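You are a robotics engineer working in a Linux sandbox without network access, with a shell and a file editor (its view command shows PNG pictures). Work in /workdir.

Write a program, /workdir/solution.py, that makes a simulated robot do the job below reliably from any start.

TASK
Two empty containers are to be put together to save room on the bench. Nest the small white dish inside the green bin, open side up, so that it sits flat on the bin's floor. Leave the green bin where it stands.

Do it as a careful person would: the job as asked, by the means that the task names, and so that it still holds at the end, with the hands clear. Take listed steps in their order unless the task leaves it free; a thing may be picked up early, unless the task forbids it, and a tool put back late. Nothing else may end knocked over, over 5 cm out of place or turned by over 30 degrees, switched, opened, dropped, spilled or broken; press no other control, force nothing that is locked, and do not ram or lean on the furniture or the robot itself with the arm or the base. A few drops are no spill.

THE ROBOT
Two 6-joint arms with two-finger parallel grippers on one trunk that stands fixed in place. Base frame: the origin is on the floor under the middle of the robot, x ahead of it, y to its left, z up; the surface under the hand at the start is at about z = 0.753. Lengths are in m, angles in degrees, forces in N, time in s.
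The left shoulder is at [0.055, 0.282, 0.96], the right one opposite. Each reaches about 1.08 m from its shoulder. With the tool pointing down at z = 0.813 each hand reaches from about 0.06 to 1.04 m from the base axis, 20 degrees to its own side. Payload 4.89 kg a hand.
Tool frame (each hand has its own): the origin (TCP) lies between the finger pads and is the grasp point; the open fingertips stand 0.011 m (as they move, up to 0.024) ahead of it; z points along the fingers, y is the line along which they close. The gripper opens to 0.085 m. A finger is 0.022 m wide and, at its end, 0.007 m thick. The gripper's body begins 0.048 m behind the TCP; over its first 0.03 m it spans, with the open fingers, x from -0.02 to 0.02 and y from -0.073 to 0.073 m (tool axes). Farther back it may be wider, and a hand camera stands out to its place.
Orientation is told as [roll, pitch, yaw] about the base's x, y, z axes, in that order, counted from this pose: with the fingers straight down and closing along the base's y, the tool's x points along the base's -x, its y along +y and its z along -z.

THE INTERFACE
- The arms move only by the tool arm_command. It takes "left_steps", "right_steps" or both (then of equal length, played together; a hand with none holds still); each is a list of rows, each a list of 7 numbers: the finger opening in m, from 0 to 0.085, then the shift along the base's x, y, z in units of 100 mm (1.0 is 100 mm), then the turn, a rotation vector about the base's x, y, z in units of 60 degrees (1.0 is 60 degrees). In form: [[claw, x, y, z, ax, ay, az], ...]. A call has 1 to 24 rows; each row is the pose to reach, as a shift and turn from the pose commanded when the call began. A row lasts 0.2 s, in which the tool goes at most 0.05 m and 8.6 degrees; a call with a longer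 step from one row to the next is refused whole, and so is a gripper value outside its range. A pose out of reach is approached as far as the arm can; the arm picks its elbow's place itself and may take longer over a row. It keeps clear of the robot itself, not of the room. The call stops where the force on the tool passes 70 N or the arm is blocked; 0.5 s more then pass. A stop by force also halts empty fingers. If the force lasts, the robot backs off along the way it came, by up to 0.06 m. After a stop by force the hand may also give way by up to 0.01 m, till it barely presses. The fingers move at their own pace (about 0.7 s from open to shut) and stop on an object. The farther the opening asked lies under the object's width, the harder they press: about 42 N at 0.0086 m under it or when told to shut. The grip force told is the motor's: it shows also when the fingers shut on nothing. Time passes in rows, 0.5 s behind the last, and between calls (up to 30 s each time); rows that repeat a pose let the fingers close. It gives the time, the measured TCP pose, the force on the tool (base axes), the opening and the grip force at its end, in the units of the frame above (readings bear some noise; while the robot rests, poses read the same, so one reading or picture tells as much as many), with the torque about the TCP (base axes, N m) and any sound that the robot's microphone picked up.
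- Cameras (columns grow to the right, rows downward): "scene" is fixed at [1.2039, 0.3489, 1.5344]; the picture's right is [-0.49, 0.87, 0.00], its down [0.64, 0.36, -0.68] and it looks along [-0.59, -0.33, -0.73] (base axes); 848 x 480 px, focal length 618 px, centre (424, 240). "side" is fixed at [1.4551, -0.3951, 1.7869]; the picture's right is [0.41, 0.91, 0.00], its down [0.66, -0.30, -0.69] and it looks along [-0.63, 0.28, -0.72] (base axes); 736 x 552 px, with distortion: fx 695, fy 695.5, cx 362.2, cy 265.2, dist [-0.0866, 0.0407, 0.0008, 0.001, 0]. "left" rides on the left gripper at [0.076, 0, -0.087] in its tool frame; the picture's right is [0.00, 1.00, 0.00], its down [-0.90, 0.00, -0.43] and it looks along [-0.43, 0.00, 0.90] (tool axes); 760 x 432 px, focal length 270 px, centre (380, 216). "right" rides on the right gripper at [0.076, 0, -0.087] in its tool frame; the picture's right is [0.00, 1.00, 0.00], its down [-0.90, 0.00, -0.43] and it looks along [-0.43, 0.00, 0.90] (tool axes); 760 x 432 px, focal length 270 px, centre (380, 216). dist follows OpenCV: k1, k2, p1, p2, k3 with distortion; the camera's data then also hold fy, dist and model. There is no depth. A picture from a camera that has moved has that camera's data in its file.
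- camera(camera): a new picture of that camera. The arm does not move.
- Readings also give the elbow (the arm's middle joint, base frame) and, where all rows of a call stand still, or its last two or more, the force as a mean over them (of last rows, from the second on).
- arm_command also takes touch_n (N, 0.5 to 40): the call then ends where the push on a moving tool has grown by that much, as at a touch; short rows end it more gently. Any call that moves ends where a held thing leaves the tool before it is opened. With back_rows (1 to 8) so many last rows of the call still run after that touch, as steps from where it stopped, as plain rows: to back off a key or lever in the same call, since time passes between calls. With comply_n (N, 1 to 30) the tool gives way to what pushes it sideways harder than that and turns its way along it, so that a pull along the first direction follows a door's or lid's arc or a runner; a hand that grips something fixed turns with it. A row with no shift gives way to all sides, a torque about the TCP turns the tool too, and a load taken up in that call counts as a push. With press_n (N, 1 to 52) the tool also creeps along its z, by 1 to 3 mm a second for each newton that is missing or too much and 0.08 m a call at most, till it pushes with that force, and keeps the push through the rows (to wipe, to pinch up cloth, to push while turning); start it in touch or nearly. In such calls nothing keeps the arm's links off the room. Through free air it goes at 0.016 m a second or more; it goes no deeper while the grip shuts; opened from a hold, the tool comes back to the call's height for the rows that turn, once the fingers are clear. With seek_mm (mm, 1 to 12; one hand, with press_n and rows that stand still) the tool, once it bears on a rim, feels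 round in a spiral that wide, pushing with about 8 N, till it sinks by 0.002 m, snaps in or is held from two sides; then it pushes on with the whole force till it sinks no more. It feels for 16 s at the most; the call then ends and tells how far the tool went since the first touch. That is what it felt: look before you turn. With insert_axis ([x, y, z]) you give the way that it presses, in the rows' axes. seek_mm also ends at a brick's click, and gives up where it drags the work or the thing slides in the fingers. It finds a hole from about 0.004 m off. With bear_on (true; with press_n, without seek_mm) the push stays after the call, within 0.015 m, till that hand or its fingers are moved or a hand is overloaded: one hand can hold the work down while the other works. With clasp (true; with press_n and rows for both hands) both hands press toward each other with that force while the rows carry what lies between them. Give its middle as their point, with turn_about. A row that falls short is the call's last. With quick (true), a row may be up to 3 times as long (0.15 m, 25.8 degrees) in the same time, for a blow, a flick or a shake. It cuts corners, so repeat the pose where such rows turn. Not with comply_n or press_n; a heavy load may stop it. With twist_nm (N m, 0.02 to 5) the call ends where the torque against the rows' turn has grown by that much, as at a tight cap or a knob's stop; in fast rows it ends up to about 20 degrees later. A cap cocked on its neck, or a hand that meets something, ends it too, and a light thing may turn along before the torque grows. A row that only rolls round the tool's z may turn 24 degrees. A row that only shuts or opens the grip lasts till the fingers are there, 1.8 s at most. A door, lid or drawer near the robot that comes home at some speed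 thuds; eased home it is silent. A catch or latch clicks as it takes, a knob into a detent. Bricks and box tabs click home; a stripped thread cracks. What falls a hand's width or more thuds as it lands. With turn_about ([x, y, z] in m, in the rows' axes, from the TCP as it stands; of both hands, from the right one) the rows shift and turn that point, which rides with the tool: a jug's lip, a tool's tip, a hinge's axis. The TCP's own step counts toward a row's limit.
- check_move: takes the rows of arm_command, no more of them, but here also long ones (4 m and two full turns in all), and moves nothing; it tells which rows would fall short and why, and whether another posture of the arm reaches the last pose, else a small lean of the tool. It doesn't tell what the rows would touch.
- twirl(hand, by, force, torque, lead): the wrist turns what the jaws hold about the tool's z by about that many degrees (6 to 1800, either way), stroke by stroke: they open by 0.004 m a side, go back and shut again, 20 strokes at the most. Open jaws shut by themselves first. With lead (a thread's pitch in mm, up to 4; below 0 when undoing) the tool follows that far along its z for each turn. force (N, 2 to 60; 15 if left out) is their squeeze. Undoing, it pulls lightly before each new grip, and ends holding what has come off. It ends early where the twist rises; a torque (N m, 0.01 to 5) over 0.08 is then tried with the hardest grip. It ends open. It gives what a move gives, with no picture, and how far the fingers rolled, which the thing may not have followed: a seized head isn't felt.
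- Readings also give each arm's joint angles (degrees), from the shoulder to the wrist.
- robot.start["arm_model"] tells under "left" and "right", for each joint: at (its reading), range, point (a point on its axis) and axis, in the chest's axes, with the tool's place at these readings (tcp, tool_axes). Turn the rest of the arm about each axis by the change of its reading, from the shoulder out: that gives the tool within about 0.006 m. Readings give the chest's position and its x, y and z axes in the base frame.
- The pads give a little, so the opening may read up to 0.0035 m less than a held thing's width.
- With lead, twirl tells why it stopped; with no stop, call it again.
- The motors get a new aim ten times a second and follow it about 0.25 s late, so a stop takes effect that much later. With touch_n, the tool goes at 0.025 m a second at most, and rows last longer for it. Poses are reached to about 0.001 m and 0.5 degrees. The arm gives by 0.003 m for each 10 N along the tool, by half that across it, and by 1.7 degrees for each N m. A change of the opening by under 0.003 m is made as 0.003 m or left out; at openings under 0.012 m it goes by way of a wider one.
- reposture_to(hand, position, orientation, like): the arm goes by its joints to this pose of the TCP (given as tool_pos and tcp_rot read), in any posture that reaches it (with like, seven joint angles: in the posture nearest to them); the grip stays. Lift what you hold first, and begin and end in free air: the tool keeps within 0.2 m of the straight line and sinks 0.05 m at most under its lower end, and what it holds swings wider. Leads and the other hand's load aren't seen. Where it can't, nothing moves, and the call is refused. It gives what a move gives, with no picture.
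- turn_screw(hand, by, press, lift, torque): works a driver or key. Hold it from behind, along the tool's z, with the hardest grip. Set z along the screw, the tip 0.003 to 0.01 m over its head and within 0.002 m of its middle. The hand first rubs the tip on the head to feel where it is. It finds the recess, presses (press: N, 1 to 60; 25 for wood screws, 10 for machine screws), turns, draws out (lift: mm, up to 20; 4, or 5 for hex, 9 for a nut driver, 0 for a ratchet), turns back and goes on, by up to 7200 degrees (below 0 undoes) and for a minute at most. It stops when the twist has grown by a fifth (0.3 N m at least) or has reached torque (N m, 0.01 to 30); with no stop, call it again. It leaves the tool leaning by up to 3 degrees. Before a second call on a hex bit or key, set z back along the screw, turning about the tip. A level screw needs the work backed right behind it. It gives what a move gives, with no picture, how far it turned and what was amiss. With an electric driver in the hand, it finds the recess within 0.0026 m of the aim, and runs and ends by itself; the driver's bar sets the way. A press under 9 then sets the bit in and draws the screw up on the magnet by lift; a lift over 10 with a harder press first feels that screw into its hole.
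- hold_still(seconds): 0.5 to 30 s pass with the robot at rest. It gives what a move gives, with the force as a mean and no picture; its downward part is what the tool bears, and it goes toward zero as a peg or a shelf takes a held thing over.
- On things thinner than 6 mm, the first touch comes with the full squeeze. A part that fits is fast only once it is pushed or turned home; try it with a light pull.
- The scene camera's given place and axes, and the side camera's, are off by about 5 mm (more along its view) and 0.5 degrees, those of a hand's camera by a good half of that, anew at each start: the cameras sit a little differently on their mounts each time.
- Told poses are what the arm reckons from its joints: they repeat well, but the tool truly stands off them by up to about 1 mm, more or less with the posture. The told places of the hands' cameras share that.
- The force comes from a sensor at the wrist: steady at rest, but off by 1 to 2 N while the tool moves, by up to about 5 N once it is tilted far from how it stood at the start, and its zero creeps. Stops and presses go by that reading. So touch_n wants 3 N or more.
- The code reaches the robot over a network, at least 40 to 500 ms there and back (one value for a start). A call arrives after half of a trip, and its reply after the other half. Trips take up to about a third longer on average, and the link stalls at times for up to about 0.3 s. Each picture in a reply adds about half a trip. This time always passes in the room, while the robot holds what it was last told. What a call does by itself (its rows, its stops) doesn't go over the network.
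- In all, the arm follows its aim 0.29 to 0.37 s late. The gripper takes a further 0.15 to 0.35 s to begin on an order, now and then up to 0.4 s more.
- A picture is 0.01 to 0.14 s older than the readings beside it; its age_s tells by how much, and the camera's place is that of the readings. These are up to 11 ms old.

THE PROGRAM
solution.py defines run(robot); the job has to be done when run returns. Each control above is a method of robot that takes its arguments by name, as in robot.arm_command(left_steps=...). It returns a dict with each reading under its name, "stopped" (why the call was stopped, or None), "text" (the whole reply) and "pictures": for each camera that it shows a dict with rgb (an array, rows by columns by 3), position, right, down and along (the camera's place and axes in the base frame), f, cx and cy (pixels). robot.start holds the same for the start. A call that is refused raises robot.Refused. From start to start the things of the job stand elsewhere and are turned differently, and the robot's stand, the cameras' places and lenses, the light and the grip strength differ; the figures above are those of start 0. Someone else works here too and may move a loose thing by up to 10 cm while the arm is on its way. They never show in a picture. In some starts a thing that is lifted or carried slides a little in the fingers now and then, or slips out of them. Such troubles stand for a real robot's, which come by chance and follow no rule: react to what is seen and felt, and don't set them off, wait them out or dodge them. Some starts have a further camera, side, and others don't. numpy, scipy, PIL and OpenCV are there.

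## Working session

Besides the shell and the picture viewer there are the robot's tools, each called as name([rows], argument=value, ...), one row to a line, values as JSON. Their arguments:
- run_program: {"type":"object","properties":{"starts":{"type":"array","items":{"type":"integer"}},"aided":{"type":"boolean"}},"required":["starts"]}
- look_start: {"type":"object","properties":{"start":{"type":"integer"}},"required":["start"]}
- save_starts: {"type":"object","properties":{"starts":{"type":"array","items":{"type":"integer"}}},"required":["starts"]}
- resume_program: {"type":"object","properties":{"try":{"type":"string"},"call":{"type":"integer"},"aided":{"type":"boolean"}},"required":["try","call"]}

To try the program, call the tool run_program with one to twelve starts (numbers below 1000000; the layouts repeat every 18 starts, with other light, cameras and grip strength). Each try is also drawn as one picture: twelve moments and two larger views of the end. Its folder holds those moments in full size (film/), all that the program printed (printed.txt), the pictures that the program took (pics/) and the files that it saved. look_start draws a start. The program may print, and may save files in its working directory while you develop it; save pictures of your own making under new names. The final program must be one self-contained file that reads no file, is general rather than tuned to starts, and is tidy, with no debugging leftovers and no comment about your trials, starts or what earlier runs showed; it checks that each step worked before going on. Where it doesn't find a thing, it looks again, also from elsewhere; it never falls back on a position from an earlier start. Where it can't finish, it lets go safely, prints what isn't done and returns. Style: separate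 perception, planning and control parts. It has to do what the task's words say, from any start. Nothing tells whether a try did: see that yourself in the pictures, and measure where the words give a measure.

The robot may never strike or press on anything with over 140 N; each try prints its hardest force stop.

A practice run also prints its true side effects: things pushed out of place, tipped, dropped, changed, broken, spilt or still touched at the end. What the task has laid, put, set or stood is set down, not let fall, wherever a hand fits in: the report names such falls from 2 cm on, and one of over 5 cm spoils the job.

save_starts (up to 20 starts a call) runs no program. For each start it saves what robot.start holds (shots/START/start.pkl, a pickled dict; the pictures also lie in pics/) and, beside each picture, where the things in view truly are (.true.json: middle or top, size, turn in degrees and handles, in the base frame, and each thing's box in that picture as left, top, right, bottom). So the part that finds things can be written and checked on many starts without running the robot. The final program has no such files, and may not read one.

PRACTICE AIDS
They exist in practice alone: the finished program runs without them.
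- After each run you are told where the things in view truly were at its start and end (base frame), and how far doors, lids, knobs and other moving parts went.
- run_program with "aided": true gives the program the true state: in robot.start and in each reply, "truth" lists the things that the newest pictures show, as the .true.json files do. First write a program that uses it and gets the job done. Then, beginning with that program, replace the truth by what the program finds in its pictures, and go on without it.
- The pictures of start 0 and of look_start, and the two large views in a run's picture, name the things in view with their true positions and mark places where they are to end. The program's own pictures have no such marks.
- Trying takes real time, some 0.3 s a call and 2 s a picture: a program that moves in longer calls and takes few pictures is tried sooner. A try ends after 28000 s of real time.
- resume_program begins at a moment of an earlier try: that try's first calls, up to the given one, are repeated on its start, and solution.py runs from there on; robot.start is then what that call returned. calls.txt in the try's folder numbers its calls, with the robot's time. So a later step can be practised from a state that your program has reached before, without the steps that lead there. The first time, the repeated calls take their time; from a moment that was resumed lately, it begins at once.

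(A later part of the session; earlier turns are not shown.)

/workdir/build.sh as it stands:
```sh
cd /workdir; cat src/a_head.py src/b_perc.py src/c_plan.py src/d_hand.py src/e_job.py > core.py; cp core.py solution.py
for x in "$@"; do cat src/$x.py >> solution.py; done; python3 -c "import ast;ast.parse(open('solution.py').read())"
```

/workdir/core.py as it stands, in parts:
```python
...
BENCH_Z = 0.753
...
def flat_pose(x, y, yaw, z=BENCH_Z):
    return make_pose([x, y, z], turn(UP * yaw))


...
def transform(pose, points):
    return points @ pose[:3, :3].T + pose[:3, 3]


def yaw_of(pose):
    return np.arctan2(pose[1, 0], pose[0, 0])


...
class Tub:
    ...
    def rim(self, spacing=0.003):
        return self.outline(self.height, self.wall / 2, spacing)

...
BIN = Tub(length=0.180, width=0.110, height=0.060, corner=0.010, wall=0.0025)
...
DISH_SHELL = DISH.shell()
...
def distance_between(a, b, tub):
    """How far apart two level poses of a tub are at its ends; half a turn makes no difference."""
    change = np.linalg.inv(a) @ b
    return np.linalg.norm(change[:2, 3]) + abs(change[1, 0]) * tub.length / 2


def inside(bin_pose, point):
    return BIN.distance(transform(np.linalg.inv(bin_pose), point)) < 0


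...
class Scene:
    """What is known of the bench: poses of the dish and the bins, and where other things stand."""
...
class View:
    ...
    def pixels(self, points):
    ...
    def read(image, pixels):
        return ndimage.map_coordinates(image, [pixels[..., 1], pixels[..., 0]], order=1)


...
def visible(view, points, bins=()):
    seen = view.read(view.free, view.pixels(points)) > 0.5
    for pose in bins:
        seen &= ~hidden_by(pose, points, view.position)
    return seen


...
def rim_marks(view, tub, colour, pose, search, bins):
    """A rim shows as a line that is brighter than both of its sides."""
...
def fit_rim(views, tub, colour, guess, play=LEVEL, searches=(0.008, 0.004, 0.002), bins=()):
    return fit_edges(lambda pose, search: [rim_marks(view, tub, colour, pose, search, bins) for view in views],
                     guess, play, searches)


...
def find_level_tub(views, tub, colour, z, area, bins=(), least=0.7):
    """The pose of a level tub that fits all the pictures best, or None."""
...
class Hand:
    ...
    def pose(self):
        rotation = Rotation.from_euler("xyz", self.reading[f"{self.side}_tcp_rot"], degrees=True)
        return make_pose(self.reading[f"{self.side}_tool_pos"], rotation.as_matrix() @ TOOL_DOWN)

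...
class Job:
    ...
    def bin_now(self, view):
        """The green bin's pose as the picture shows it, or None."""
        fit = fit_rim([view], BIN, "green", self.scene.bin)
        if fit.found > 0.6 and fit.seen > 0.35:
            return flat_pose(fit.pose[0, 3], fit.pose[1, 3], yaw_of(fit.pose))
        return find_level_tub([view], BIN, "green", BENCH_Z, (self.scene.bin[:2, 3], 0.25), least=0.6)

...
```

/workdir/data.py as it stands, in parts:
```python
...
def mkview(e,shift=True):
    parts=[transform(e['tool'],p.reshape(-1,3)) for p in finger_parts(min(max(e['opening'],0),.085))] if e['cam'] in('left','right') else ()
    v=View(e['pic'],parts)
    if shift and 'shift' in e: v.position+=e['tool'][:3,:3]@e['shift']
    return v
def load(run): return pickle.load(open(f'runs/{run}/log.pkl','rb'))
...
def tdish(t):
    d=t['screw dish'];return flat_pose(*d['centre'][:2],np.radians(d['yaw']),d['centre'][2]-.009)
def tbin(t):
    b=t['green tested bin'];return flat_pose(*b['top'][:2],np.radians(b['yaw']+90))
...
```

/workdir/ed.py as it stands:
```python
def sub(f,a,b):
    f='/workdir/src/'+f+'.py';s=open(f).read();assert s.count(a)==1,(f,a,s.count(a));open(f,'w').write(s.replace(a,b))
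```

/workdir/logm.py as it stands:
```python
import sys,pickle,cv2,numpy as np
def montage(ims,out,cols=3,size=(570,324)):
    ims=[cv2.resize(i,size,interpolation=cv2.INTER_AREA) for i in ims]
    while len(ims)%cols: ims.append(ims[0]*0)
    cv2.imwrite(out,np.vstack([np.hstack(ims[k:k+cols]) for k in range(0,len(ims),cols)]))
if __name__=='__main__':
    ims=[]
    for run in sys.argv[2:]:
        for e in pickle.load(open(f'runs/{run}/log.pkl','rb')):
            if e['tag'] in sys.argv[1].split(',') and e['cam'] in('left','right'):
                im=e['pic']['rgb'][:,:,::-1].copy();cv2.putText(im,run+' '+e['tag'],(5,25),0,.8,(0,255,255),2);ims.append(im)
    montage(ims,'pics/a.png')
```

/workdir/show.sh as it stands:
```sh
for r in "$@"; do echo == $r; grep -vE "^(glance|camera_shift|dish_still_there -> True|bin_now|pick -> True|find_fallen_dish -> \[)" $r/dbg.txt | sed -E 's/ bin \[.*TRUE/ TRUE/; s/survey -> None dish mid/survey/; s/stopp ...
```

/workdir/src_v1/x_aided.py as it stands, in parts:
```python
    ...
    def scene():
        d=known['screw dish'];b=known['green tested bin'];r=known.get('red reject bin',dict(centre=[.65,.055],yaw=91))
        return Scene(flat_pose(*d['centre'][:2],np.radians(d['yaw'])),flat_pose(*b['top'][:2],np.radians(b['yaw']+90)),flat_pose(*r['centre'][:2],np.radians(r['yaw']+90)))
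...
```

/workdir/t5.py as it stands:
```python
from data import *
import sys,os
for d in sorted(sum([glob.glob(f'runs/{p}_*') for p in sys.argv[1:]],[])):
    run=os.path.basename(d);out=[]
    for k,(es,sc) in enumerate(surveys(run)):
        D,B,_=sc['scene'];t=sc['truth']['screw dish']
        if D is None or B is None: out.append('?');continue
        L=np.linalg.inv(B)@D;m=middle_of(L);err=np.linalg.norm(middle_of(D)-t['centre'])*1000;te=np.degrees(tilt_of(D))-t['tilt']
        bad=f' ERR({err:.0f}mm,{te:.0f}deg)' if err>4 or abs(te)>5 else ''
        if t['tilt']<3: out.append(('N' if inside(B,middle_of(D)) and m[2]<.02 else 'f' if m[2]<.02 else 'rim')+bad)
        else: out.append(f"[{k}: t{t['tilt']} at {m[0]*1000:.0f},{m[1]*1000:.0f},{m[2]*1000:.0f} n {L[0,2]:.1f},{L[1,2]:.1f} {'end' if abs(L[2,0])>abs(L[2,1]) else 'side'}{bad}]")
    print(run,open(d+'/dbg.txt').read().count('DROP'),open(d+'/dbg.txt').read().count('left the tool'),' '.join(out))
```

```bash
cd /workdir && sh show.sh runs/018_start33 runs/018_start34 runs/018_start19 runs/018_start28
```

```text
== runs/018_start33
make_plan -> Carry(right side w 0.003 lean 20 cost 1.78 to bin)  (2.4s)
survey [0.9213 0.0589 0.762 ] [yaw 46 tilt 0] TRUE [0.922, 0.059, 0.762] yaw -134.0 tilt 0 (11.6s)
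make_plan -> Carry(right side w 0.003 lean 20 cost 1.78 to bin)  (2.7s)
hold_now -> Grasp(lean 23.7 depth 1.7 at [-8.8 28.1 43. ])  (0.0s)
lower -> True  (0.0s)
survey [0.9203 0.0592 0.762 ] [yaw 45 tilt 0] TRUE [0.921, 0.059, 0.762] yaw -134.0 tilt 0 (8.8s)
make_plan -> Carry(right side w 0.003 lean 20 cost 1.78 to bin)  (2.3s)
   stop right 114.0 [0.8953 0.0759 0.8091] aim [0.8952 0.0757 0.8581] gap 0.0 [-0.1, 0.2, 0.1]  the held thing left the tool
survey [0.9186 0.0609 0.762 ] [yaw 46 tilt 0] TRUE [0.919, 0.061, 0.762] yaw -134.0 tilt 0 (9.3s)
make_plan -> Carry(right side w 0.003 lean 20 cost 1.78 to bin)  (2.2s)
   stop right 160.8 [0.8935 0.0769 0.8334] aim [0.8936 0.0773 0.8581] gap 0.0 [0.2, 0.2, 0.1]  the held thing left the tool
survey [0.9075 0.0696 0.762 ] [yaw 45 tilt 0] TRUE [0.909, 0.07, 0.762] yaw -134.0 tilt 0 (8.5s)
make_plan -> Carry(right side w 0.003 lean 20 cost 1.78 to bin)  (2.3s)
hold_now -> Grasp(lean 19.9 depth 12.3 at [-7.2 28.3 32.4])  (0.0s)
hold_now -> Grasp(lean 19.7 depth 13.1 at [-7.2 28.1 31.5])  (0.0s)
   stop right 217.6 [ 0.8617 -0.0886  0.7886] aim [ 0.8612 -0.0889  0.7862] gap 0.0027 [0.0, 0.5, 1.8]  TOUCH
lower -> True  (0.0s)
deliver -> True  (0.2s)
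survey [ 0.8904 -0.089   0.766 ] [yaw 76 tilt 0] TRUE [0.891, -0.089, 0.766] yaw -104.0 tilt 0 (6.9s)
== runs/018_start34
make_plan -> Carry(right side w 0.003 lean 12 cost 1.82 to bin)  (2.2s)
survey [0.833  0.0655 0.762 ] [yaw 11 tilt 0] TRUE [0.834, 0.066, 0.762] yaw 11.0 tilt 0 (12.0s)
make_plan -> Carry(right side w 0.003 lean 20 cost 2.44 to bin)  (2.8s)
hold_now -> Grasp(lean 19.6 depth 13.5 at [ -6.3 -28.5  31.1])  (0.0s)
hold_now -> Grasp(lean 19.9 depth 13.5 at [ -7.1 -28.5  31.1])  (0.0s)
hold_now -> Grasp(lean 19.6 depth 14.3 at [ -6.3 -28.5  30.3])  (0.0s)
hold_now -> Grasp(lean 19.3 depth 13.7 at [ -6.3 -28.3  30.9])  (0.0s)
hold_now -> Grasp(lean 19.3 depth 13.8 at [ -6.2 -28.3  30.8])  (0.0s)
hold_now -> Grasp(lean 19.8 depth 13.8 at [ -6.5 -28.3  30.9])  (0.0s)
hold_now -> Grasp(lean 19.7 depth 13.8 at [ -6.7 -28.4  30.8])  (0.0s)
deliver -> False  (36.7s)
   stop right 114.9 [0.8334 0.0366 0.784 ] aim [0.8328 0.0369 0.7804] gap 0.0028 [-0.1, 0.0, 0.6]  TOUCH
lower -> True  (0.0s)
survey [0.8332 0.0655 0.762 ] [yaw 11 tilt 0] TRUE [0.834, 0.066, 0.762] yaw 11.0 tilt 0 (7.6s)
make_plan -> Carry(right side w 0.003 lean 12 cost 2.36 to bin)  (2.3s)
hold_now -> Grasp(lean 11.1 depth 14.0 at [-4.4 28.3 30. ])  (0.0s)
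hold_now -> Grasp(lean 11.3 depth 13.0 at [-6.2 28.1 31. ])  (0.0s)
   stop right 164.1 [ 0.9025 -0.0733  0.7881] aim [ 0.9032 -0.0741  0.7856] gap 0.0028 [0.1, 0.1, 1.1]  TOUCH
lower -> True  (0.0s)
deliver -> True  (0.2s)
survey [ 0.9291 -0.0633  0.766 ] [yaw 99 tilt 0] TRUE [0.93, -0.063, 0.766] yaw 100.0 tilt 0 (8.0s)
== runs/018_start19
make_plan -> Carry(right end w 0.003 lean 12 cost 0.30 to bin)  (1.2s)
survey [ 0.9218 -0.0133  0.762 ] [yaw 152 tilt 0] TRUE [0.923, -0.014, 0.762] yaw -28.0 tilt 0 (12.2s)
make_plan -> Carry(right end w 0.003 lean 12 cost 0.30 to bin)  (1.2s)
hold_now -> Grasp(lean 11.5 depth 12.8 at [40.9  4.3 31.3])  (0.0s)
   stop right 59.0 [ 0.8792 -0.1082  0.8588] aim [ 0.8777 -0.1576  0.8583] gap 0.0 [0.2, 0.0, -0.1]  the held thing left the tool
deliver -> False  (0.0s)
survey [ 0.9086 -0.0669  0.762 ] [yaw 3 tilt 0] TRUE [0.909, -0.067, 0.762] yaw 2.0 tilt 0 (8.9s)
make_plan -> Carry(right end w 0.003 lean 6 cost 0.11 to bin)  (1.2s)
hold_now -> Grasp(lean 6.4 depth 12.8 at [-40.9   1.9  30.7])  (0.0s)
hold_now -> Grasp(lean 6.2 depth 12.7 at [-40.9   2.   30.7])  (0.0s)
lower -> True  (0.0s)
deliver -> True  (0.2s)
survey [ 0.9139 -0.1518  0.766 ] [yaw 2 tilt 0] TRUE [0.914, -0.152, 0.766] yaw 1.0 tilt 0 (8.2s)
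== runs/018_start28
make_plan -> Carry(left side w 0.003 lean 36 cost 2.57 to bin)  (1.7s)
survey [0.9707 0.0794 0.762 ] [yaw 90 tilt 0] TRUE [0.971, 0.078, 0.762] yaw -90.0 tilt 0 (12.0s)
make_plan -> Carry(left side w 0.003 lean 36 cost 2.58 to bin)  (1.7s)
hold_now -> Grasp(lean 36.7 depth 14.6 at [-8.5 28.5 29.5])  (0.0s)
hold_now -> Grasp(lean 37.6 depth 14.5 at [-8.3 28.5 29.4])  (0.0s)
   stop left 65.6 [ 0.8765 -0.0617  0.7918] aim [ 0.8764 -0.0615  0.7889] gap 0.0028 [-0.4, -0.2, 2.1]  TOUCH
lower -> True  (0.0s)
deliver -> True  (0.2s)
survey [ 0.9057 -0.0483  0.766 ] [yaw 90 tilt 0] TRUE [0.905, -0.05, 0.766] yaw -90.0 tilt 0 (8.9s)
```

```bash
cd /workdir && sed -n 1,40p runs/018_start34/dbg.txt | cut -c1-220; cat t11.py | head -30
```

```text
glance -> None dish mid [0.8336 0.0643 0.762 ] [0.8336 0.0643 0.7530 yaw 11 tilt 0] bin [0.9319 -0.0675 0.7530 yaw 10 tilt 0] red [0.6619 0.0490 0.7530 yaw 0 tilt 0]  (9.3s)
make_plan -> Carry(right side w 0.003 lean 12 cost 1.82 to bin)  (2.2s)
camera_shift -> [ 0.0017 -0.0004  0.0048]  (2.6s)
survey -> None dish mid [0.833  0.0655 0.762 ] [0.8330 0.0655 0.7530 yaw 11 tilt 0] bin [0.9305 -0.0652 0.7530 yaw 10 tilt 0] red [0.6501 0.0550 0.7530 yaw 1 tilt 0] TRUE [0.834, 0.066, 0.762] yaw 11.0 tilt 0 (12.0s)
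make_plan -> Carry(right side w 0.003 lean 20 cost 2.44 to bin)  (2.8s)
dish_still_there -> True [0.8337 0.0658 0.7530 yaw 11 tilt 0] (0.1s)
dish_still_there -> True [0.8333 0.0660 0.7530 yaw 11 tilt 0] (0.1s)
dish_still_there -> True [0.8327 0.0656 0.7530 yaw 12 tilt 0] (0.1s)
pick -> True  (0.4s)
hold_now -> Grasp(lean 19.6 depth 13.5 at [ -6.3 -28.5  31.1])  (0.0s)
hold_now -> Grasp(lean 19.9 depth 13.5 at [ -7.1 -28.5  31.1])  (0.0s)
bin_now -> None  (0.5s)
glance -> None dish mid [0.8327 0.0656 0.762 ] [0.8327 0.0656 0.7530 yaw 12 tilt 0] bin [0.9321 -0.0667 0.7530 yaw 9 tilt 0] red [0.6504 0.0537 0.7530 yaw 1 tilt 0] TRUE [0.886, -0.072, 0.836] yaw 100.0 tilt 0 (8.7s)
hold_now -> Grasp(lean 19.6 depth 14.3 at [ -6.3 -28.5  30.3])  (0.0s)
bin_now -> [0.9617 -0.0225 0.7530 yaw 100 tilt 0]  (0.6s)
hold_now -> Grasp(lean 19.3 depth 13.7 at [ -6.3 -28.3  30.9])  (0.0s)
bin_now -> None  (0.5s)
glance -> None dish mid [0.8327 0.0656 0.762 ] [0.8327 0.0656 0.7530 yaw 12 tilt 0] bin [0.9617 -0.0225 0.7530 yaw 100 tilt 0] red [0.6504 0.0539 0.7530 yaw 1 tilt 0] TRUE [0.961, -0.017, 0.835] yaw 10.0 tilt 0 (7.4s)
hold_now -> Grasp(lean 19.3 depth 13.8 at [ -6.2 -28.3  30.8])  (0.0s)
bin_now -> [0.9305 -0.0658 0.7530 yaw 10 tilt 0]  (0.5s)
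hold_now -> Grasp(lean 19.8 depth 13.8 at [ -6.5 -28.3  30.9])  (0.0s)
bin_now -> None  (0.5s)
glance -> None dish mid [0.8327 0.0656 0.762 ] [0.8327 0.0656 0.7530 yaw 12 tilt 0] bin [0.9321 -0.0667 0.7530 yaw 9 tilt 0] red [0.6506 0.0537 0.7530 yaw 1 tilt 0] TRUE [0.886, -0.074, 0.836] yaw 100.0 tilt 1 (7.8s)
hold_now -> Grasp(lean 19.7 depth 13.8 at [ -6.7 -28.4  30.8])  (0.0s)
bin_now -> None  (0.5s)
glance -> None dish mid [0.8327 0.0656 0.762 ] [0.8327 0.0656 0.7530 yaw 12 tilt 0] bin [0.9321 -0.0666 0.7530 yaw 9 tilt 0] red [0.6504 0.0538 0.7530 yaw 1 tilt 0] TRUE [0.887, -0.074, 0.836] yaw 100.0 tilt 1 (8.7s)
deliver -> False  (36.7s)
   stop right 114.9 [0.8334 0.0366 0.784 ] aim [0.8328 0.0369 0.7804] gap 0.0028 [-0.1, 0.0, 0.6] stopped in row 2 (right hand): the force on the tool changed by as much as was asked; the commanded pose now l
lower -> True  (0.0s)
survey -> None dish mid [0.8332 0.0655 0.762 ] [0.8332 0.0655 0.7530 yaw 11 tilt 0] bin [0.9303 -0.0650 0.7530 yaw 10 tilt 0] red [0.6499 0.0549 0.7530 yaw 1 tilt 0] TRUE [0.834, 0.066, 0.762] yaw 11.0 tilt 0 (7.6s)
make_plan -> Carry(right side w 0.003 lean 12 cost 2.36 to bin)  (2.3s)
dish_still_there -> True [0.8337 0.0666 0.7530 yaw 11 tilt 0] (0.1s)
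dish_still_there -> True [0.8330 0.0664 0.7530 yaw 11 tilt 0] (0.1s)
dish_still_there -> True [0.8329 0.0665 0.7530 yaw 11 tilt 0] (0.1s)
pick -> True  (0.4s)
hold_now -> Grasp(lean 11.1 depth 14.0 at [-4.4 28.3 30. ])  (0.0s)
hold_now -> Grasp(lean 11.3 depth 13.0 at [-6.2 28.1 31. ])  (0.0s)
bin_now -> [0.9302 -0.0654 0.7530 yaw 10 tilt 0]  (0.0s)
   stop right 164.1 [ 0.9025 -0.0733  0.7881] aim [ 0.9032 -0.0741  0.7856] gap 0.0028 [0.1, 0.1, 1.1] stopped in row 20 (right hand): the force on the tool changed by as much as was asked; the commanded pose now 
lower -> True  (0.0s)
from data import *
import sys
L=load(sys.argv[1]);ims=[];sc=None
for e in L:
    if e['kind']=='scene': sc=e
    elif e['tag']=='dish_still_there':
        v=mkview(e);S=Scene(*sc['scene']);f=fit_rim([v],DISH,'white',S.dish,bins=S.bins)
        print(round(f.seen,2),round(f.found,2),np.round((f.pose[:3,3]-S.dish[:3,3])*1000,1),np.round(e['tool'][:3,3],3))
        if len(ims)<int(sys.argv[3]) :
            im=e['pic']['rgb'].copy();draw(im,v,DISH,f.pose,(255,0,255));im[v.free<.5]//=2;im[v.free<.5,2]+=60;ims.append(im[:,:,::-1].copy())
montage(ims[int(sys.argv[2]):],'pics/a.png',2,(760,432))
```

```bash
cd /workdir && cat data.py; cat > t12.py <<'EOF'
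from data import *
import sys
L=load(sys.argv[1]);ims=[];sc=None
for e in L:
    if e['kind']=='scene' and sc is None or e['kind']=='scene' and e['truth'] and not ims: sc=e
    elif e['kind']=='view' and e['tag']=='deliver':
        v=mkview(e);S=Scene(*sc['scene']);f=fit_rim([v],BIN,'green',S.bin)
        print(round(f.seen,2),round(f.found,2),np.round((f.pose[:3,3]-S.bin[:3,3])*1000,1),np.round(e['tool'][:3,3],3))
        m=rim_marks(v,BIN,'green',S.bin,.003,())
        im=e['pic']['rgb'].copy();im[v.free<.5]//=2;im[v.free<.5,2]+=60
        for p,s,h in zip(v.pixels(transform(S.bin,m.points)),m.seen,m.hit):
            if s: cv2.circle(im,tuple(int(x) for x in p),1,(0,255,255) if h else (255,0,0),-1)
        ims.append(im[:,:,::-1].copy())
montage(ims[:4],'pics/a.png',2,(760,432))
EOF
python t12.py runs/018_start34
```

```text
import pickle,glob,json,time
from core import *
from reach import truth
from logm import montage
def mkview(e,shift=True):
    parts=[transform(e['tool'],p.reshape(-1,3)) for p in finger_parts(min(max(e['opening'],0),.085))] if e['cam'] in('left','right') else ()
    v=View(e['pic'],parts)
    if shift and 'shift' in e: v.position+=e['tool'][:3,:3]@e['shift']
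    return v
def load(run): return pickle.load(open(f'runs/{run}/log.pkl','rb'))
def surveys(run):
    "list of (view entries, scene entry, shift)"
    L=load(run);out=[];cur=[]
    for i,e in enumerate(L):
        if e['kind']=='view' and e['tag'] in('look_from',): cur.append(e)
        elif e['kind']=='scene' and cur:
            later=[x for x in L[i:] if x['kind']=='view' and x['cam']==cur[0]['cam']]
            sh=later[0]['shift'] if later else cur[-1]['shift']
            for c in cur: c['shift']=sh
            out.append((cur,e));cur=[]
    return out
def tdish(t):
    d=t['screw dish'];return flat_pose(*d['centre'][:2],np.radians(d['yaw']),d['centre'][2]-.009)
def tbin(t):
    b=t['green tested bin'];return flat_pose(*b['top'][:2],np.radians(b['yaw']+90))
def tred(t):
    b=t.get('red reject bin');return b and flat_pose(*b['centre'][:2],np.radians(b['yaw']+90))
def draw(im,v,tub,pose,col,full=False):
    for pts in ([tub.rim()[0]]+([tub.outline(0)[0]] if full else [])):
        cv2.polylines(im,[(v.pixels(transform(pose,pts))*16).round().astype(np.int32)],True,col,1,cv2.LINE_AA,4)Traceback (most recent call last):
  File "/workdir/t12.py", line 3, in <module>
    L=load(sys.argv[1]);ims=[];sc=None
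  File "/workdir/data.py", line 10, in load
    def load(run): return pickle.load(open(f'runs/{run}/log.pkl','rb'))
                                      ~~~~^^^^^^^^^^^^^^^^^^^^^^^^^^^^
FileNotFoundError: [Errno 2] No such file or directory: 'runs/runs/018_start34/log.pkl'
```

View /workdir/pics/a.png

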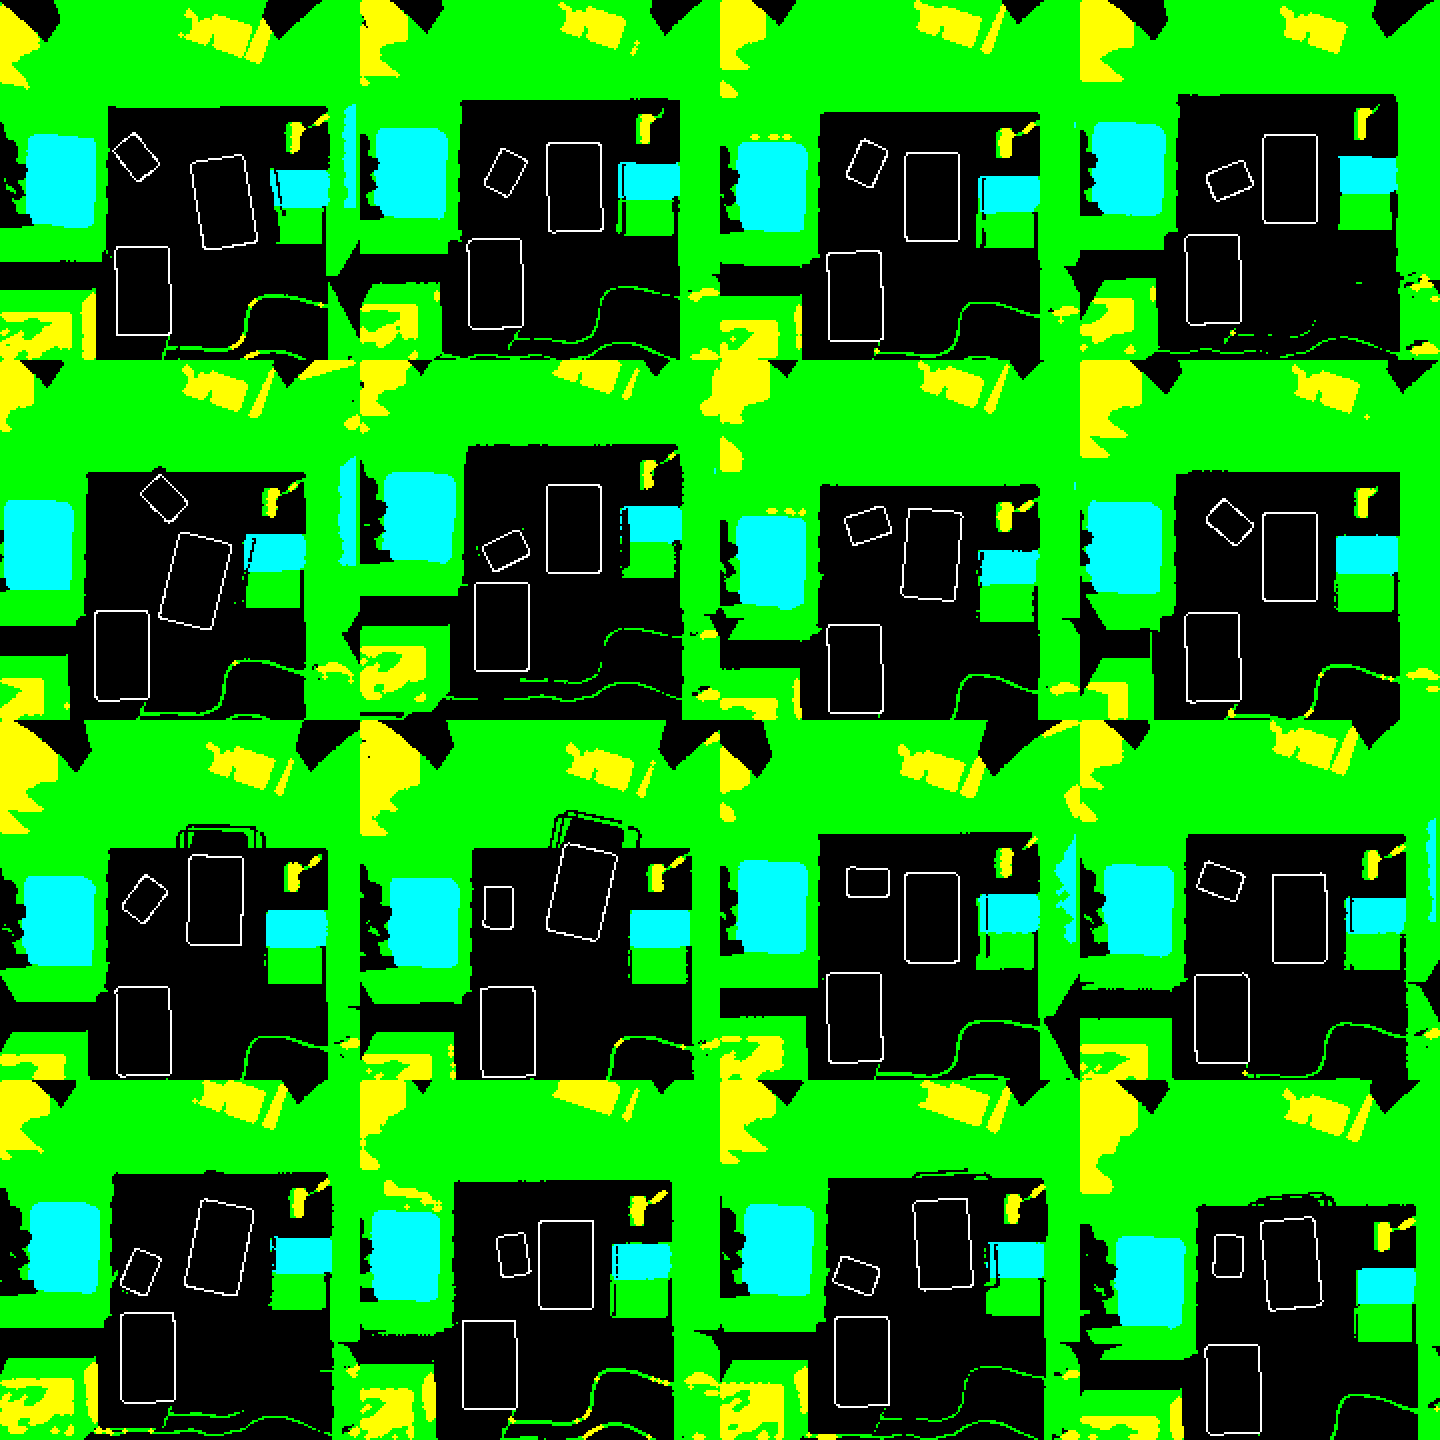

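```bash
cd /workdir && python t12.py 018_start34
```

```text
0.89 0.53 [-0.3 -0.3 -0.3] [ 0.915 -0.074  0.858]
0.89 0.5 [-0.3 -0.3 -0.2] [ 0.916 -0.076  0.858]
0.61 0.54 [ 2.7 -0.1 -0.4] [ 0.959 -0.046  0.857]
0.6 0.6 [-0.1 -0.6 -0.4] [ 0.96  -0.047  0.857]
0.89 0.55 [-0.5 -0.2 -0.5] [ 0.915 -0.075  0.858]
0.82 0.57 [-0.5 -0.3 -0.4] [ 0.916 -0.076  0.858]
0.72 0.87 [-0.3 -0.2 -0.7] [ 0.902 -0.074  0.857]
```

View /workdir/pics/a.png

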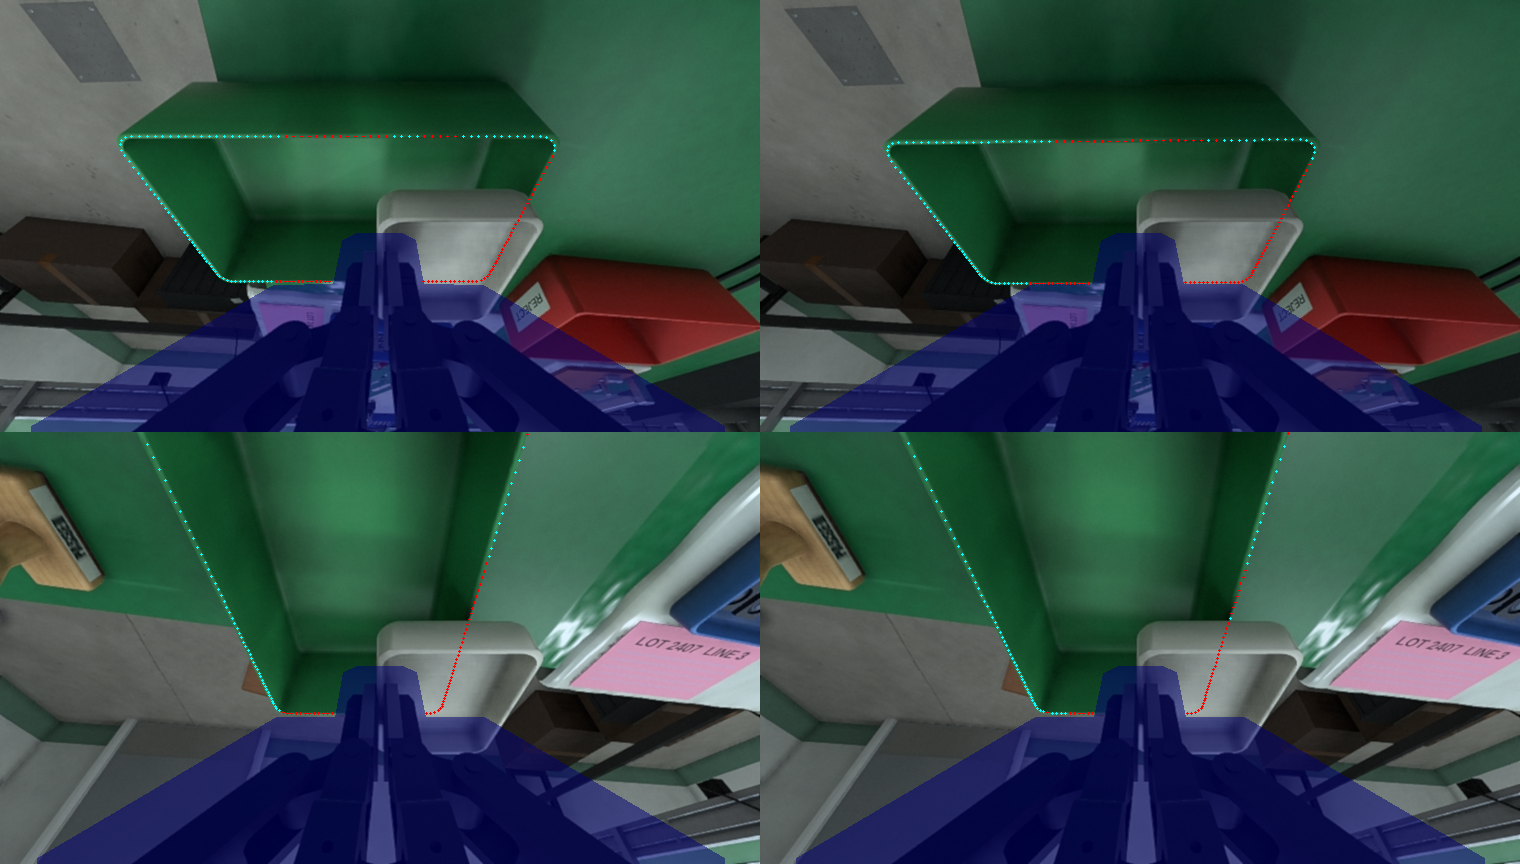

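```bash
cd /workdir && ls runs | tr '\n' ' ' | cut -c1-1500; cat > t13.py <<'EOF'
from data import *
import sys,os
rng=np.random.default_rng(0)
def shares(v,pose):
    m=rim_marks(v,BIN,'green',pose,.002,());n=BIN.rim()[1]
    return np.array([[m.hit[s].sum()/max(m.seen[s].sum(),20) for s in (n[:,a]>.99,n[:,a]<-.99)] for a in (1,0)])
T=[];F=[]
for r in sorted(os.listdir('runs')):
    if not os.path.exists(f'runs/{r}/log.pkl'): continue
    try: L=load(r)
    except Exception as ex: continue
    k=0
    for e in L:
        if e['kind']=='view' and e['tag']=='deliver' and 'green tested bin' in e['truth'] and 'top' in e['truth']['green tested bin'] and k<3:
            B=tbin(e['truth']);d=e['truth']['screw dish']
            if not inside(B,e['tool'][:3,3]) or d['tilt']>10: continue
            if np.linalg.norm(np.array(d['centre'])-e['tool'][:3,3])>.07: continue
            k+=1;v=mkview(e)
            m=np.ones_like(v.free);cv2.fillConvexPoly(m,cv2.convexHull(v.pixels(transform(tdish(e['truth']),DISH_SHELL)).round().astype(np.int32)),0)
            v.free*=cv2.erode(m,np.ones((11,11),np.uint8))
            f=fit_rim([v],BIN,'green',B);s=shares(v,f.pose)
            T.append([f.seen,f.found,s[0].max(),s[1].max(),np.sort(s.ravel())[1],distance_between(f.pose,B,BIN)*1000])
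            if min(T[-1][2:4])<.6 or f.found<.6: print(r,np.round(T[-1],2),s.round(2).ravel())
            for i in range(12):
                a=rng.uniform(0,2*np.pi) if i%2 else rng.integers(4)*np.pi/2;rr=rng.uniform(.012,.1)
                G=B@flat_pose(rr*np.cos(a),rr*np.sin(a),0 if i%4<3 else rng.normal()*.2,0);f=fit_rim([v],BIN,'green',G);s=shares(v,f.pose)
                if distance_between(f.pose,B,BIN)>.005: F.append([f.seen,f.found,s[0].max(),s[1].max(),min(s[0].max(),s[1].max()),distance_between(f.pose,B,BIN)*1000,distance_between(f.pose,G,BIN)*1000])
T=np.array(T);F=np.array(F);np.set_printoptions(suppress=True,linewidth=150)
print(len(T),len(F));print(np.percentile(T,[0,5,25,50,100],axis=0).round(2));print(F[np.argsort(-F[:,4])[:12]].round(2));print(F[np.argsort(-F[:,1])[:5]].round(2))
EOF
python t13.py
```

```text
002_start12 003_start12 004_start0 004_start13 004_start15 004_start8 005_start1 005_start14 005_start16 005_start3 005_start4 005_start5 005_start7 005_start9 006_start0 006_start10 006_start13 007_start0 008_start1 008_start11 008_start2 008_start5 008_start6 008_start7 009_start0 009_start11 009_start14 009_start17 009_start2 009_start3 009_start4 009_start5 009_start6 009_start7 009_start8 009_start9 010_start7 011_start3 012_start18 012_start21 012_start22 012_start23 012_start25 012_start27 012_start28 012_start30 013_start3 014_start7 015_start9 016_start3 017_start3 018_start19 018_start20 018_start24 018_start28 018_start33 018_start34 Traceback (most recent call last):
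  File "/workdir/t13.py", line 14, in <module>
    if e['kind']=='view' and e['tag']=='deliver' and 'green tested bin' in e['truth'] and 'top' in e['truth']['green tested bin'] and k<3:
       ~^^^^^^^^
KeyError: 'kind'
```

```bash
cd /workdir && sed -i "s/if e\['kind'\]=='view' and e\['tag'\]/if isinstance(e,dict) and e.get('kind')=='view' and e['tag']/" t13.py && python t13.py
```

```text
018_start34 [0.44 0.74 1.   0.   0.   2.41] [1.   0.57 0.   0.  ]
21 248
[[0.44 0.65 0.61 0.   0.   0.5 ]
 [0.51 0.69 0.65 0.96 0.33 0.53]
 [0.53 0.93 0.93 0.96 0.41 0.67]
 [0.55 0.98 1.   1.   0.55 1.1 ]
 [0.78 1.   1.   1.   1.   2.45]]
[[  0.71   0.41   0.48   0.65   0.48  38.87  16.57]
 [  0.73   0.37   0.46   0.68   0.46  36.35  14.55]
 [  0.74   0.31   0.44   0.68   0.44  37.72  12.47]
 [  0.68   0.45   0.37   0.81   0.37  23.5    7.96]
 [  0.68   0.44   0.35   0.81   0.35  23.45  18.58]
 [  0.54   0.51   0.8    0.35   0.35  36.94   5.03]
 [  0.66   0.31   0.54   0.32   0.32  80.81   7.92]
 [  0.69   0.18   0.3    0.37   0.3  107.97  13.1 ]
 [  0.7    0.32   0.3    0.71   0.3   34.27  17.27]
 [  0.65   0.31   0.54   0.29   0.29  80.94   3.92]
 [  0.76   0.38   0.68   0.26   0.26  60.59   3.23]
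 [  0.75   0.37   0.65   0.26   0.26  60.3    4.25]]
[[  0.38   0.86   1.     0.     0.    19.06   0.38]
 [  0.1    0.67   0.55   0.     0.   105.05   8.78]
 [  0.45   0.55   0.83   0.     0.    33.82  10.58]
 [  0.52   0.55   0.94   0.     0.    14.59   7.39]
 [  0.53   0.55   1.     0.     0.     6.68   8.65]]
```

```bash
cd /workdir && python - <<'EOF'
from ed import sub
sub('b_perc','''        for part in finger_parts:
            hull = cv2.convexHull(self.pixels(part).round().astype(np.int32))
            cv2.fillConvexPoly(self.free, hull, 0)
        self.free = cv2.erode(self.free, np.ones((11, 11), np.uint8))
''','''        for part in finger_parts:
            self.cover(part)

    def cover(self, points):
        """Leave out the part of the picture that a solid with these corners hides, with a margin."""
        hull = cv2.convexHull(self.pixels(points).round().astype(np.int32))
        cv2.fillConvexPoly(self.free, hull, 0)
        cv2.polylines(self.free, [hull], True, 0, 11)
''')
sub('b_perc','''            pixels, dish = view.pixels(cells), np.zeros_like(view.free)
            cv2.fillConvexPoly(dish, cv2.convexHull(view.pixels(transform(scene.dish, DISH_SHELL)).astype(np.int32)), 1)
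            seen = visible(view, cells, scene.bins) & (view.read(cv2.dilate(dish, np.ones((9, 9))), pixels) < 0.5)
''','''            view.cover(transform(scene.dish, DISH_SHELL))
            pixels, seen = view.pixels(cells), visible(view, cells, scene.bins)
''')
sub('e_job','''    def bin_now(self, view):
        """The green bin's pose as the picture shows it, or None."""
        fit = fit_rim([view], BIN, "green", self.scene.bin)
        if fit.found > 0.6 and fit.seen > 0.35:
            return flat_pose(fit.pose[0, 3], fit.pose[1, 3], yaw_of(fit.pose))
        return find_level_tub([view], BIN, "green", BENCH_Z, (self.scene.bin[:2, 3], 0.25), least=0.6)
''','''    def bin_now(self, view, grasp):
        """The green bin's pose as the picture shows it past the held dish; None if it isn't about where it stood."""
        view.cover(transform(self.hand.pose @ np.linalg.inv(grasp.tool), DISH_SHELL))
        fit = fit_rim([view], BIN, "green", self.scene.bin)
        return levelled(fit.pose) if fit.found > 0.55 and fit.seen > 0.25 else None
''')
sub('e_job','self.bin_now(view) if','self.bin_now(view, held) if')
sub('e_job','flat_pose(fit.pose[0, 3], fit.pose[1, 3], yaw_of(fit.pose)))','levelled(fit.pose))')
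sub('b_perc','''    pose = max(fits, key=lambda fit: fit.quality).pose
    return flat_pose(pose[0, 3], pose[1, 3], yaw_of(pose), z)
''','''    return levelled(max(fits, key=lambda fit: fit.quality).pose, z)
''')
sub('b_perc','return flat_pose(fit.pose[0, 3], fit.pose[1, 3], yaw_of(fit.pose), ground)','return levelled(fit.pose, ground)')
sub('a_head','''def tilt_of(pose):''','''def levelled(pose, z=BENCH_Z):
    return flat_pose(pose[0, 3], pose[1, 3], yaw_of(pose), z)


def tilt_of(pose):''')
EOF
sh build.sh z_debug x_drop && python -c "import core" && python t5.py 018 | tail -20 | cut -c1-200
```

```text
018_start19 0 1 f f N
018_start20 0 1 f N
018_start24 0 0 f N
018_start28 0 0 f N
018_start33 0 2 f f f f N
018_start34 0 0 f f N
```

run_program(starts=[34,3,9,10], aided=true)

```text
start 34: the program ran to its end; ended at 303 s after 121 calls; force stops 0; side effects: none; picture: runs/019_start34/film.png
truly, at the start (base frame, m): screw dish middle [0.834, 0.066, 0.762], turned 11.0 degrees; green tested bin top [0.931, -0.066, 0.755], turned 100.0 degrees; tester lid middle [0.589, 0.238, 0.834], turned to -0.0 degrees (shut 0.0, open 100.0); supply mains plug middle [0.555, -0.288, 0.819], turned 180.0 degrees; circuit board tester middle [0.588, 0.28, 0.796], turned 90.0 degrees; supply mains cord middle [0.512, 0.241, 0.761]; test button middle [0.598, 0.355, 0.807], slid to -0.0 (shut 0.0, open 0.004); tester mains plug middle [0.655, -0.288, 0.819], turned 180.0 degrees; tester power switch middle [0.599, 0.393, 0.808], turned to -12.0 degrees (shut -12.0, open 12.0); red reject bin middle [0.65, 0.055, 0.783], turned 91.0 degrees; tester mains cord middle [0.575, -0.077, 0.766]; circuit board middle [0.651, 0.055, 0.762], turned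 -177.0 degrees; circuit board middle [0.801, 0.346, 0.771], turned 96.0 degrees; silicone key strip middle [0.857, 0.211, 0.768], turned 179.0 degrees; silicone key strip middle [0.857, 0.167, 0.768], turned 177.0 degrees; silicone key strip middle [0.861, 0.189, 0.768], turned 177.0 degrees
truly, at the end (base frame, m): screw dish middle [0.914, -0.064, 0.766], turned -81.0 degrees; green tested bin top [0.931, -0.066, 0.755], turned 100.0 degrees; green tested bin middle [0.931, -0.066, 0.783], turned 100.0 degrees; inspection stamp middle [0.95, -0.235, 0.792], turned -180.0 degrees; ink pad middle [0.815, -0.242, 0.761], turned 90.0 degrees; tester lid middle [0.589, 0.238, 0.834], turned to -0.0 degrees (shut 0.0, open 100.0); test button middle [0.598, 0.355, 0.807], slid to -0.0 (shut 0.0, open 0.004); tester power switch middle [0.599, 0.393, 0.808], turned to -12.0 degrees (shut -12.0, open 12.0); circuit board tester middle [0.588, 0.28, 0.796], turned 90.0 degrees; supply mains cord middle [0.512, 0.241, 0.761]; tester mains plug middle [0.655, -0.288, 0.819], turned 180.0 degrees; silicone key strip middle [0.857, 0.167, 0.768], turned 177.0 degrees; red reject bin middle [0.65, 0.055, 0.783], turned 91.0 degrees; circuit board middle [0.651, 0.055, 0.762], turned -177.0 degrees; silicone key strip middle [0.861, 0.189, 0.768], turned 177.0 degrees; tester mains cord middle [0.575, -0.077, 0.766]
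truly, parts that move: tester lid turns from 0 (shut) to 100 (open) degrees: -0 at the start, -0 to -0 on the way, -0 at the end; test button slides from 0 (shut) to 4 (open) mm: -0 at the start, -0 to -0 on the way, -0 at the end; tester power switch turns from -12 (shut) to 12 (open) degrees: -12 at the start, -12 to -12 on the way, -12 at the end
Done: the white dish lies flat in the green bin, open side up.

start 3: the program ran to its end; ended at 761 s after 277 calls; force stops 0; side effects: none; picture: runs/019_start3/film.png
truly, at the start (base frame, m): screw dish middle [0.898, 0.023, 0.762], turned 112.0 degrees; green tested bin top [0.9, -0.1, 0.755], turned 90.0 degrees; tester lid middle [0.639, 0.238, 0.834], turned to -0.0 degrees (shut 0.0, open 100.0); supply mains plug middle [0.605, -0.288, 0.819], turned -180.0 degrees; tester mains plug middle [0.705, -0.288, 0.819], turned -180.0 degrees; supply mains cord middle [0.562, 0.241, 0.761]; circuit board tester middle [0.638, 0.28, 0.796], turned 90.0 degrees; test button middle [0.648, 0.355, 0.807], slid to -0.0 (shut 0.0, open 0.004); red reject bin middle [0.7, 0.055, 0.783], turned 91.0 degrees; circuit board middle [0.701, 0.056, 0.762], turned -177.0 degrees; tester power switch middle [0.648, 0.393, 0.808], turned to -12.0 degrees (shut -12.0, open 12.0); tester mains cord middle [0.625, -0.077, 0.766]; ink pad middle [0.865, -0.242, 0.761], turned 90.0 degrees
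truly, at the end (base frame, m): screw dish middle [0.864, -0.106, 0.766], turned 9.0 degrees; green tested bin top [0.9, -0.1, 0.755], turned 90.0 degrees; green tested bin middle [0.9, -0.1, 0.783], turned 90.0 degrees; red reject bin middle [0.7, 0.055, 0.783], turned 91.0 degrees; circuit board middle [0.701, 0.056, 0.762], turned -177.0 degrees; tester mains cord middle [0.625, -0.077, 0.766]; tester mains plug middle [0.705, -0.288, 0.819], turned -180.0 degrees; ink pad middle [0.865, -0.242, 0.761], turned 90.0 degrees; silicone key strip middle [0.907, 0.167, 0.768], turned 177.0 degrees; silicone key strip middle [0.911, 0.189, 0.768], turned 177.0 degrees; inspection stamp middle [1.0, -0.235, 0.792], turned -180.0 degrees; key strip tray middle [0.91, 0.2, 0.771], turned 88.0 degrees; supply mains plug middle [0.605, -0.288, 0.819], turned -180.0 degrees; silicone key strip middle [0.907, 0.211, 0.768], turned 179.0 degrees; tester lid middle [0.639, 0.238, 0.834], turned to -0.0 degrees (shut 0.0, open 100.0); silicone key strip middle [0.913, 0.233, 0.768], turned 178.0 degrees
truly, parts that move: tester lid turns from 0 (shut) to 100 (open) degrees: -0 at the start, -0 to -0 on the way, -0 at the end; test button slides from 0 (shut) to 4 (open) mm: -0 at the start, -0 to -0 on the way, -0 at the end; tester power switch turns from -12 (shut) to 12 (open) degrees: -12 at the start, -12 to -12 on the way, -12 at the end; spring test pins slides from 0 (shut) to 2 (open) mm: -0 at the start, -0 to -0 on the way, -0 at the end
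Done: the white dish lies flat in the green bin, open side up.

start 9: the program ran to its end; ended at 141 s after 61 calls; force stops 0; side effects: none; picture: runs/019_start9/film.png
truly, at the start (base frame, m): screw dish middle [0.899, 0.073, 0.762], turned -2.0 degrees; green tested bin top [0.929, -0.093, 0.755], turned 77.0 degrees; tester lid middle [0.589, 0.238, 0.834], turned to -0.0 degrees (shut 0.0, open 100.0); tester mains plug middle [0.655, -0.288, 0.819], turned -180.0 degrees; supply mains plug middle [0.555, -0.288, 0.819], turned -180.0 degrees; test button middle [0.598, 0.355, 0.807], slid to -0.0 (shut 0.0, open 0.004); circuit board tester middle [0.588, 0.28, 0.796], turned 90.0 degrees; tester power switch middle [0.598, 0.393, 0.808], turned to -12.0 degrees (shut -12.0, open 12.0); supply mains cord middle [0.512, 0.241, 0.761]; circuit board middle [0.801, 0.346, 0.771], turned 96.0 degrees; red reject bin middle [0.65, 0.055, 0.783], turned 91.0 degrees; circuit board middle [0.651, 0.056, 0.762], turned -177.0 degrees; ink pad middle [0.815, -0.242, 0.761], turned 90.0 degrees; silicone key strip middle [0.857, 0.211, 0.768], turned 179.0 degrees; silicone key strip middle [0.863, 0.233, 0.768], turned 178.0 degrees; silicone key strip middle [0.861, 0.189, 0.768], turned 177.0 degrees
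truly, at the end (base frame, m): screw dish middle [0.924, -0.076, 0.766], turned -11.0 degrees; green tested bin top [0.929, -0.093, 0.755], turned 77.0 degrees; green tested bin middle [0.929, -0.093, 0.783], turned 77.0 degrees; inspection stamp middle [0.95, -0.235, 0.792], turned -180.0 degrees; ink pad middle [0.815, -0.242, 0.761], turned 90.0 degrees; tester power switch middle [0.598, 0.393, 0.808], turned to -12.0 degrees (shut -12.0, open 12.0); test button middle [0.598, 0.355, 0.807], slid to -0.0 (shut 0.0, open 0.004); tester lid middle [0.589, 0.238, 0.834], turned to -0.0 degrees (shut 0.0, open 100.0); tester mains plug middle [0.655, -0.288, 0.819], turned -180.0 degrees; silicone key strip middle [0.857, 0.167, 0.768], turned 177.0 degrees; red reject bin middle [0.65, 0.055, 0.783], turned 91.0 degrees; circuit board tester middle [0.588, 0.28, 0.796], turned 90.0 degrees; circuit board middle [0.651, 0.056, 0.762], turned -177.0 degrees; silicone key strip middle [0.861, 0.189, 0.768], turned 177.0 degrees; tester mains cord middle [0.575, -0.077, 0.766]; key strip tray middle [0.86, 0.2, 0.771], turned 88.0 degrees
truly, parts that move: tester lid turns from 0 (shut) to 100 (open) degrees: -0 at the start, -0 to -0 on the way, -0 at the end; test button slides from 0 (shut) to 4 (open) mm: -0 at the start, -0 to -0 on the way, -0 at the end; tester power switch turns from -12 (shut) to 12 (open) degrees: -12 at the start, -12 to -12 on the way, -12 at the end
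Done: the white dish lies flat in the green bin, open side up.

start 10: the program ran to its end; ended at 1290 s after 514 calls; force stops 0; side effects: none; picture: runs/019_start10/film.png
truly, at the start (base frame, m): screw dish middle [0.971, 0.078, 0.762], turned -90.0 degrees; green tested bin top [0.9, -0.05, 0.755], turned 90.0 degrees; supply mains plug middle [0.605, -0.238, 0.819], turned -180.0 degrees; tester mains plug middle [0.705, -0.238, 0.819], turned -180.0 degrees; tester lid middle [0.639, 0.288, 0.834], turned to -0.0 degrees (shut 0.0, open 100.0); supply mains cord middle [0.562, 0.291, 0.761]; circuit board tester middle [0.638, 0.33, 0.796], turned 90.0 degrees; test button middle [0.648, 0.405, 0.807], slid to -0.0 (shut 0.0, open 0.004); tester power switch middle [0.648, 0.443, 0.808], turned to -12.0 degrees (shut -12.0, open 12.0); tester mains cord middle [0.625, -0.027, 0.766]; red reject bin middle [0.7, 0.105, 0.783], turned 91.0 degrees; ink pad middle [0.865, -0.192, 0.761], turned 90.0 degrees; circuit board middle [0.701, 0.106, 0.762], turned -177.0 degrees
truly, at the end (base frame, m): screw dish middle [0.864, -0.061, 0.766], turned -170.0 degrees; green tested bin top [0.9, -0.05, 0.755], turned 90.0 degrees; green tested bin middle [0.9, -0.05, 0.783], turned 90.0 degrees; red reject bin middle [0.7, 0.105, 0.783], turned 91.0 degrees; circuit board middle [0.701, 0.106, 0.762], turned -177.0 degrees; tester mains cord middle [0.625, -0.027, 0.766]; ink pad middle [0.865, -0.192, 0.761], turned 90.0 degrees; tester mains plug middle [0.705, -0.238, 0.819], turned -180.0 degrees; inspection stamp middle [1.0, -0.185, 0.792], turned -180.0 degrees; supply mains plug middle [0.605, -0.238, 0.819], turned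 -180.0 degrees; silicone key strip middle [0.907, 0.217, 0.768], turned 177.0 degrees; silicone key strip middle [0.911, 0.239, 0.768], turned 177.0 degrees; key strip tray middle [0.91, 0.25, 0.771], turned 88.0 degrees; silicone key strip middle [0.907, 0.261, 0.768], turned 179.0 degrees; silicone key strip middle [0.913, 0.283, 0.768], turned 178.0 degrees; tester lid middle [0.639, 0.288, 0.834], turned to -0.0 degrees (shut 0.0, open 100.0)
truly, parts that move: tester lid turns from 0 (shut) to 100 (open) degrees: -0 at the start, -0 to -0 on the way, -0 at the end; test button slides from 0 (shut) to 4 (open) mm: -0 at the start, -0 to -0 on the way, -0 at the end; tester power switch turns from -12 (shut) to 12 (open) degrees: -12 at the start, -12 to -12 on the way, -12 at the end; spring test pins slides from 0 (shut) to 2 (open) mm: -0 at the start, -0 to -0 on the way, -0 at the end
Done: the white dish lies flat in the green bin, open side up.
```

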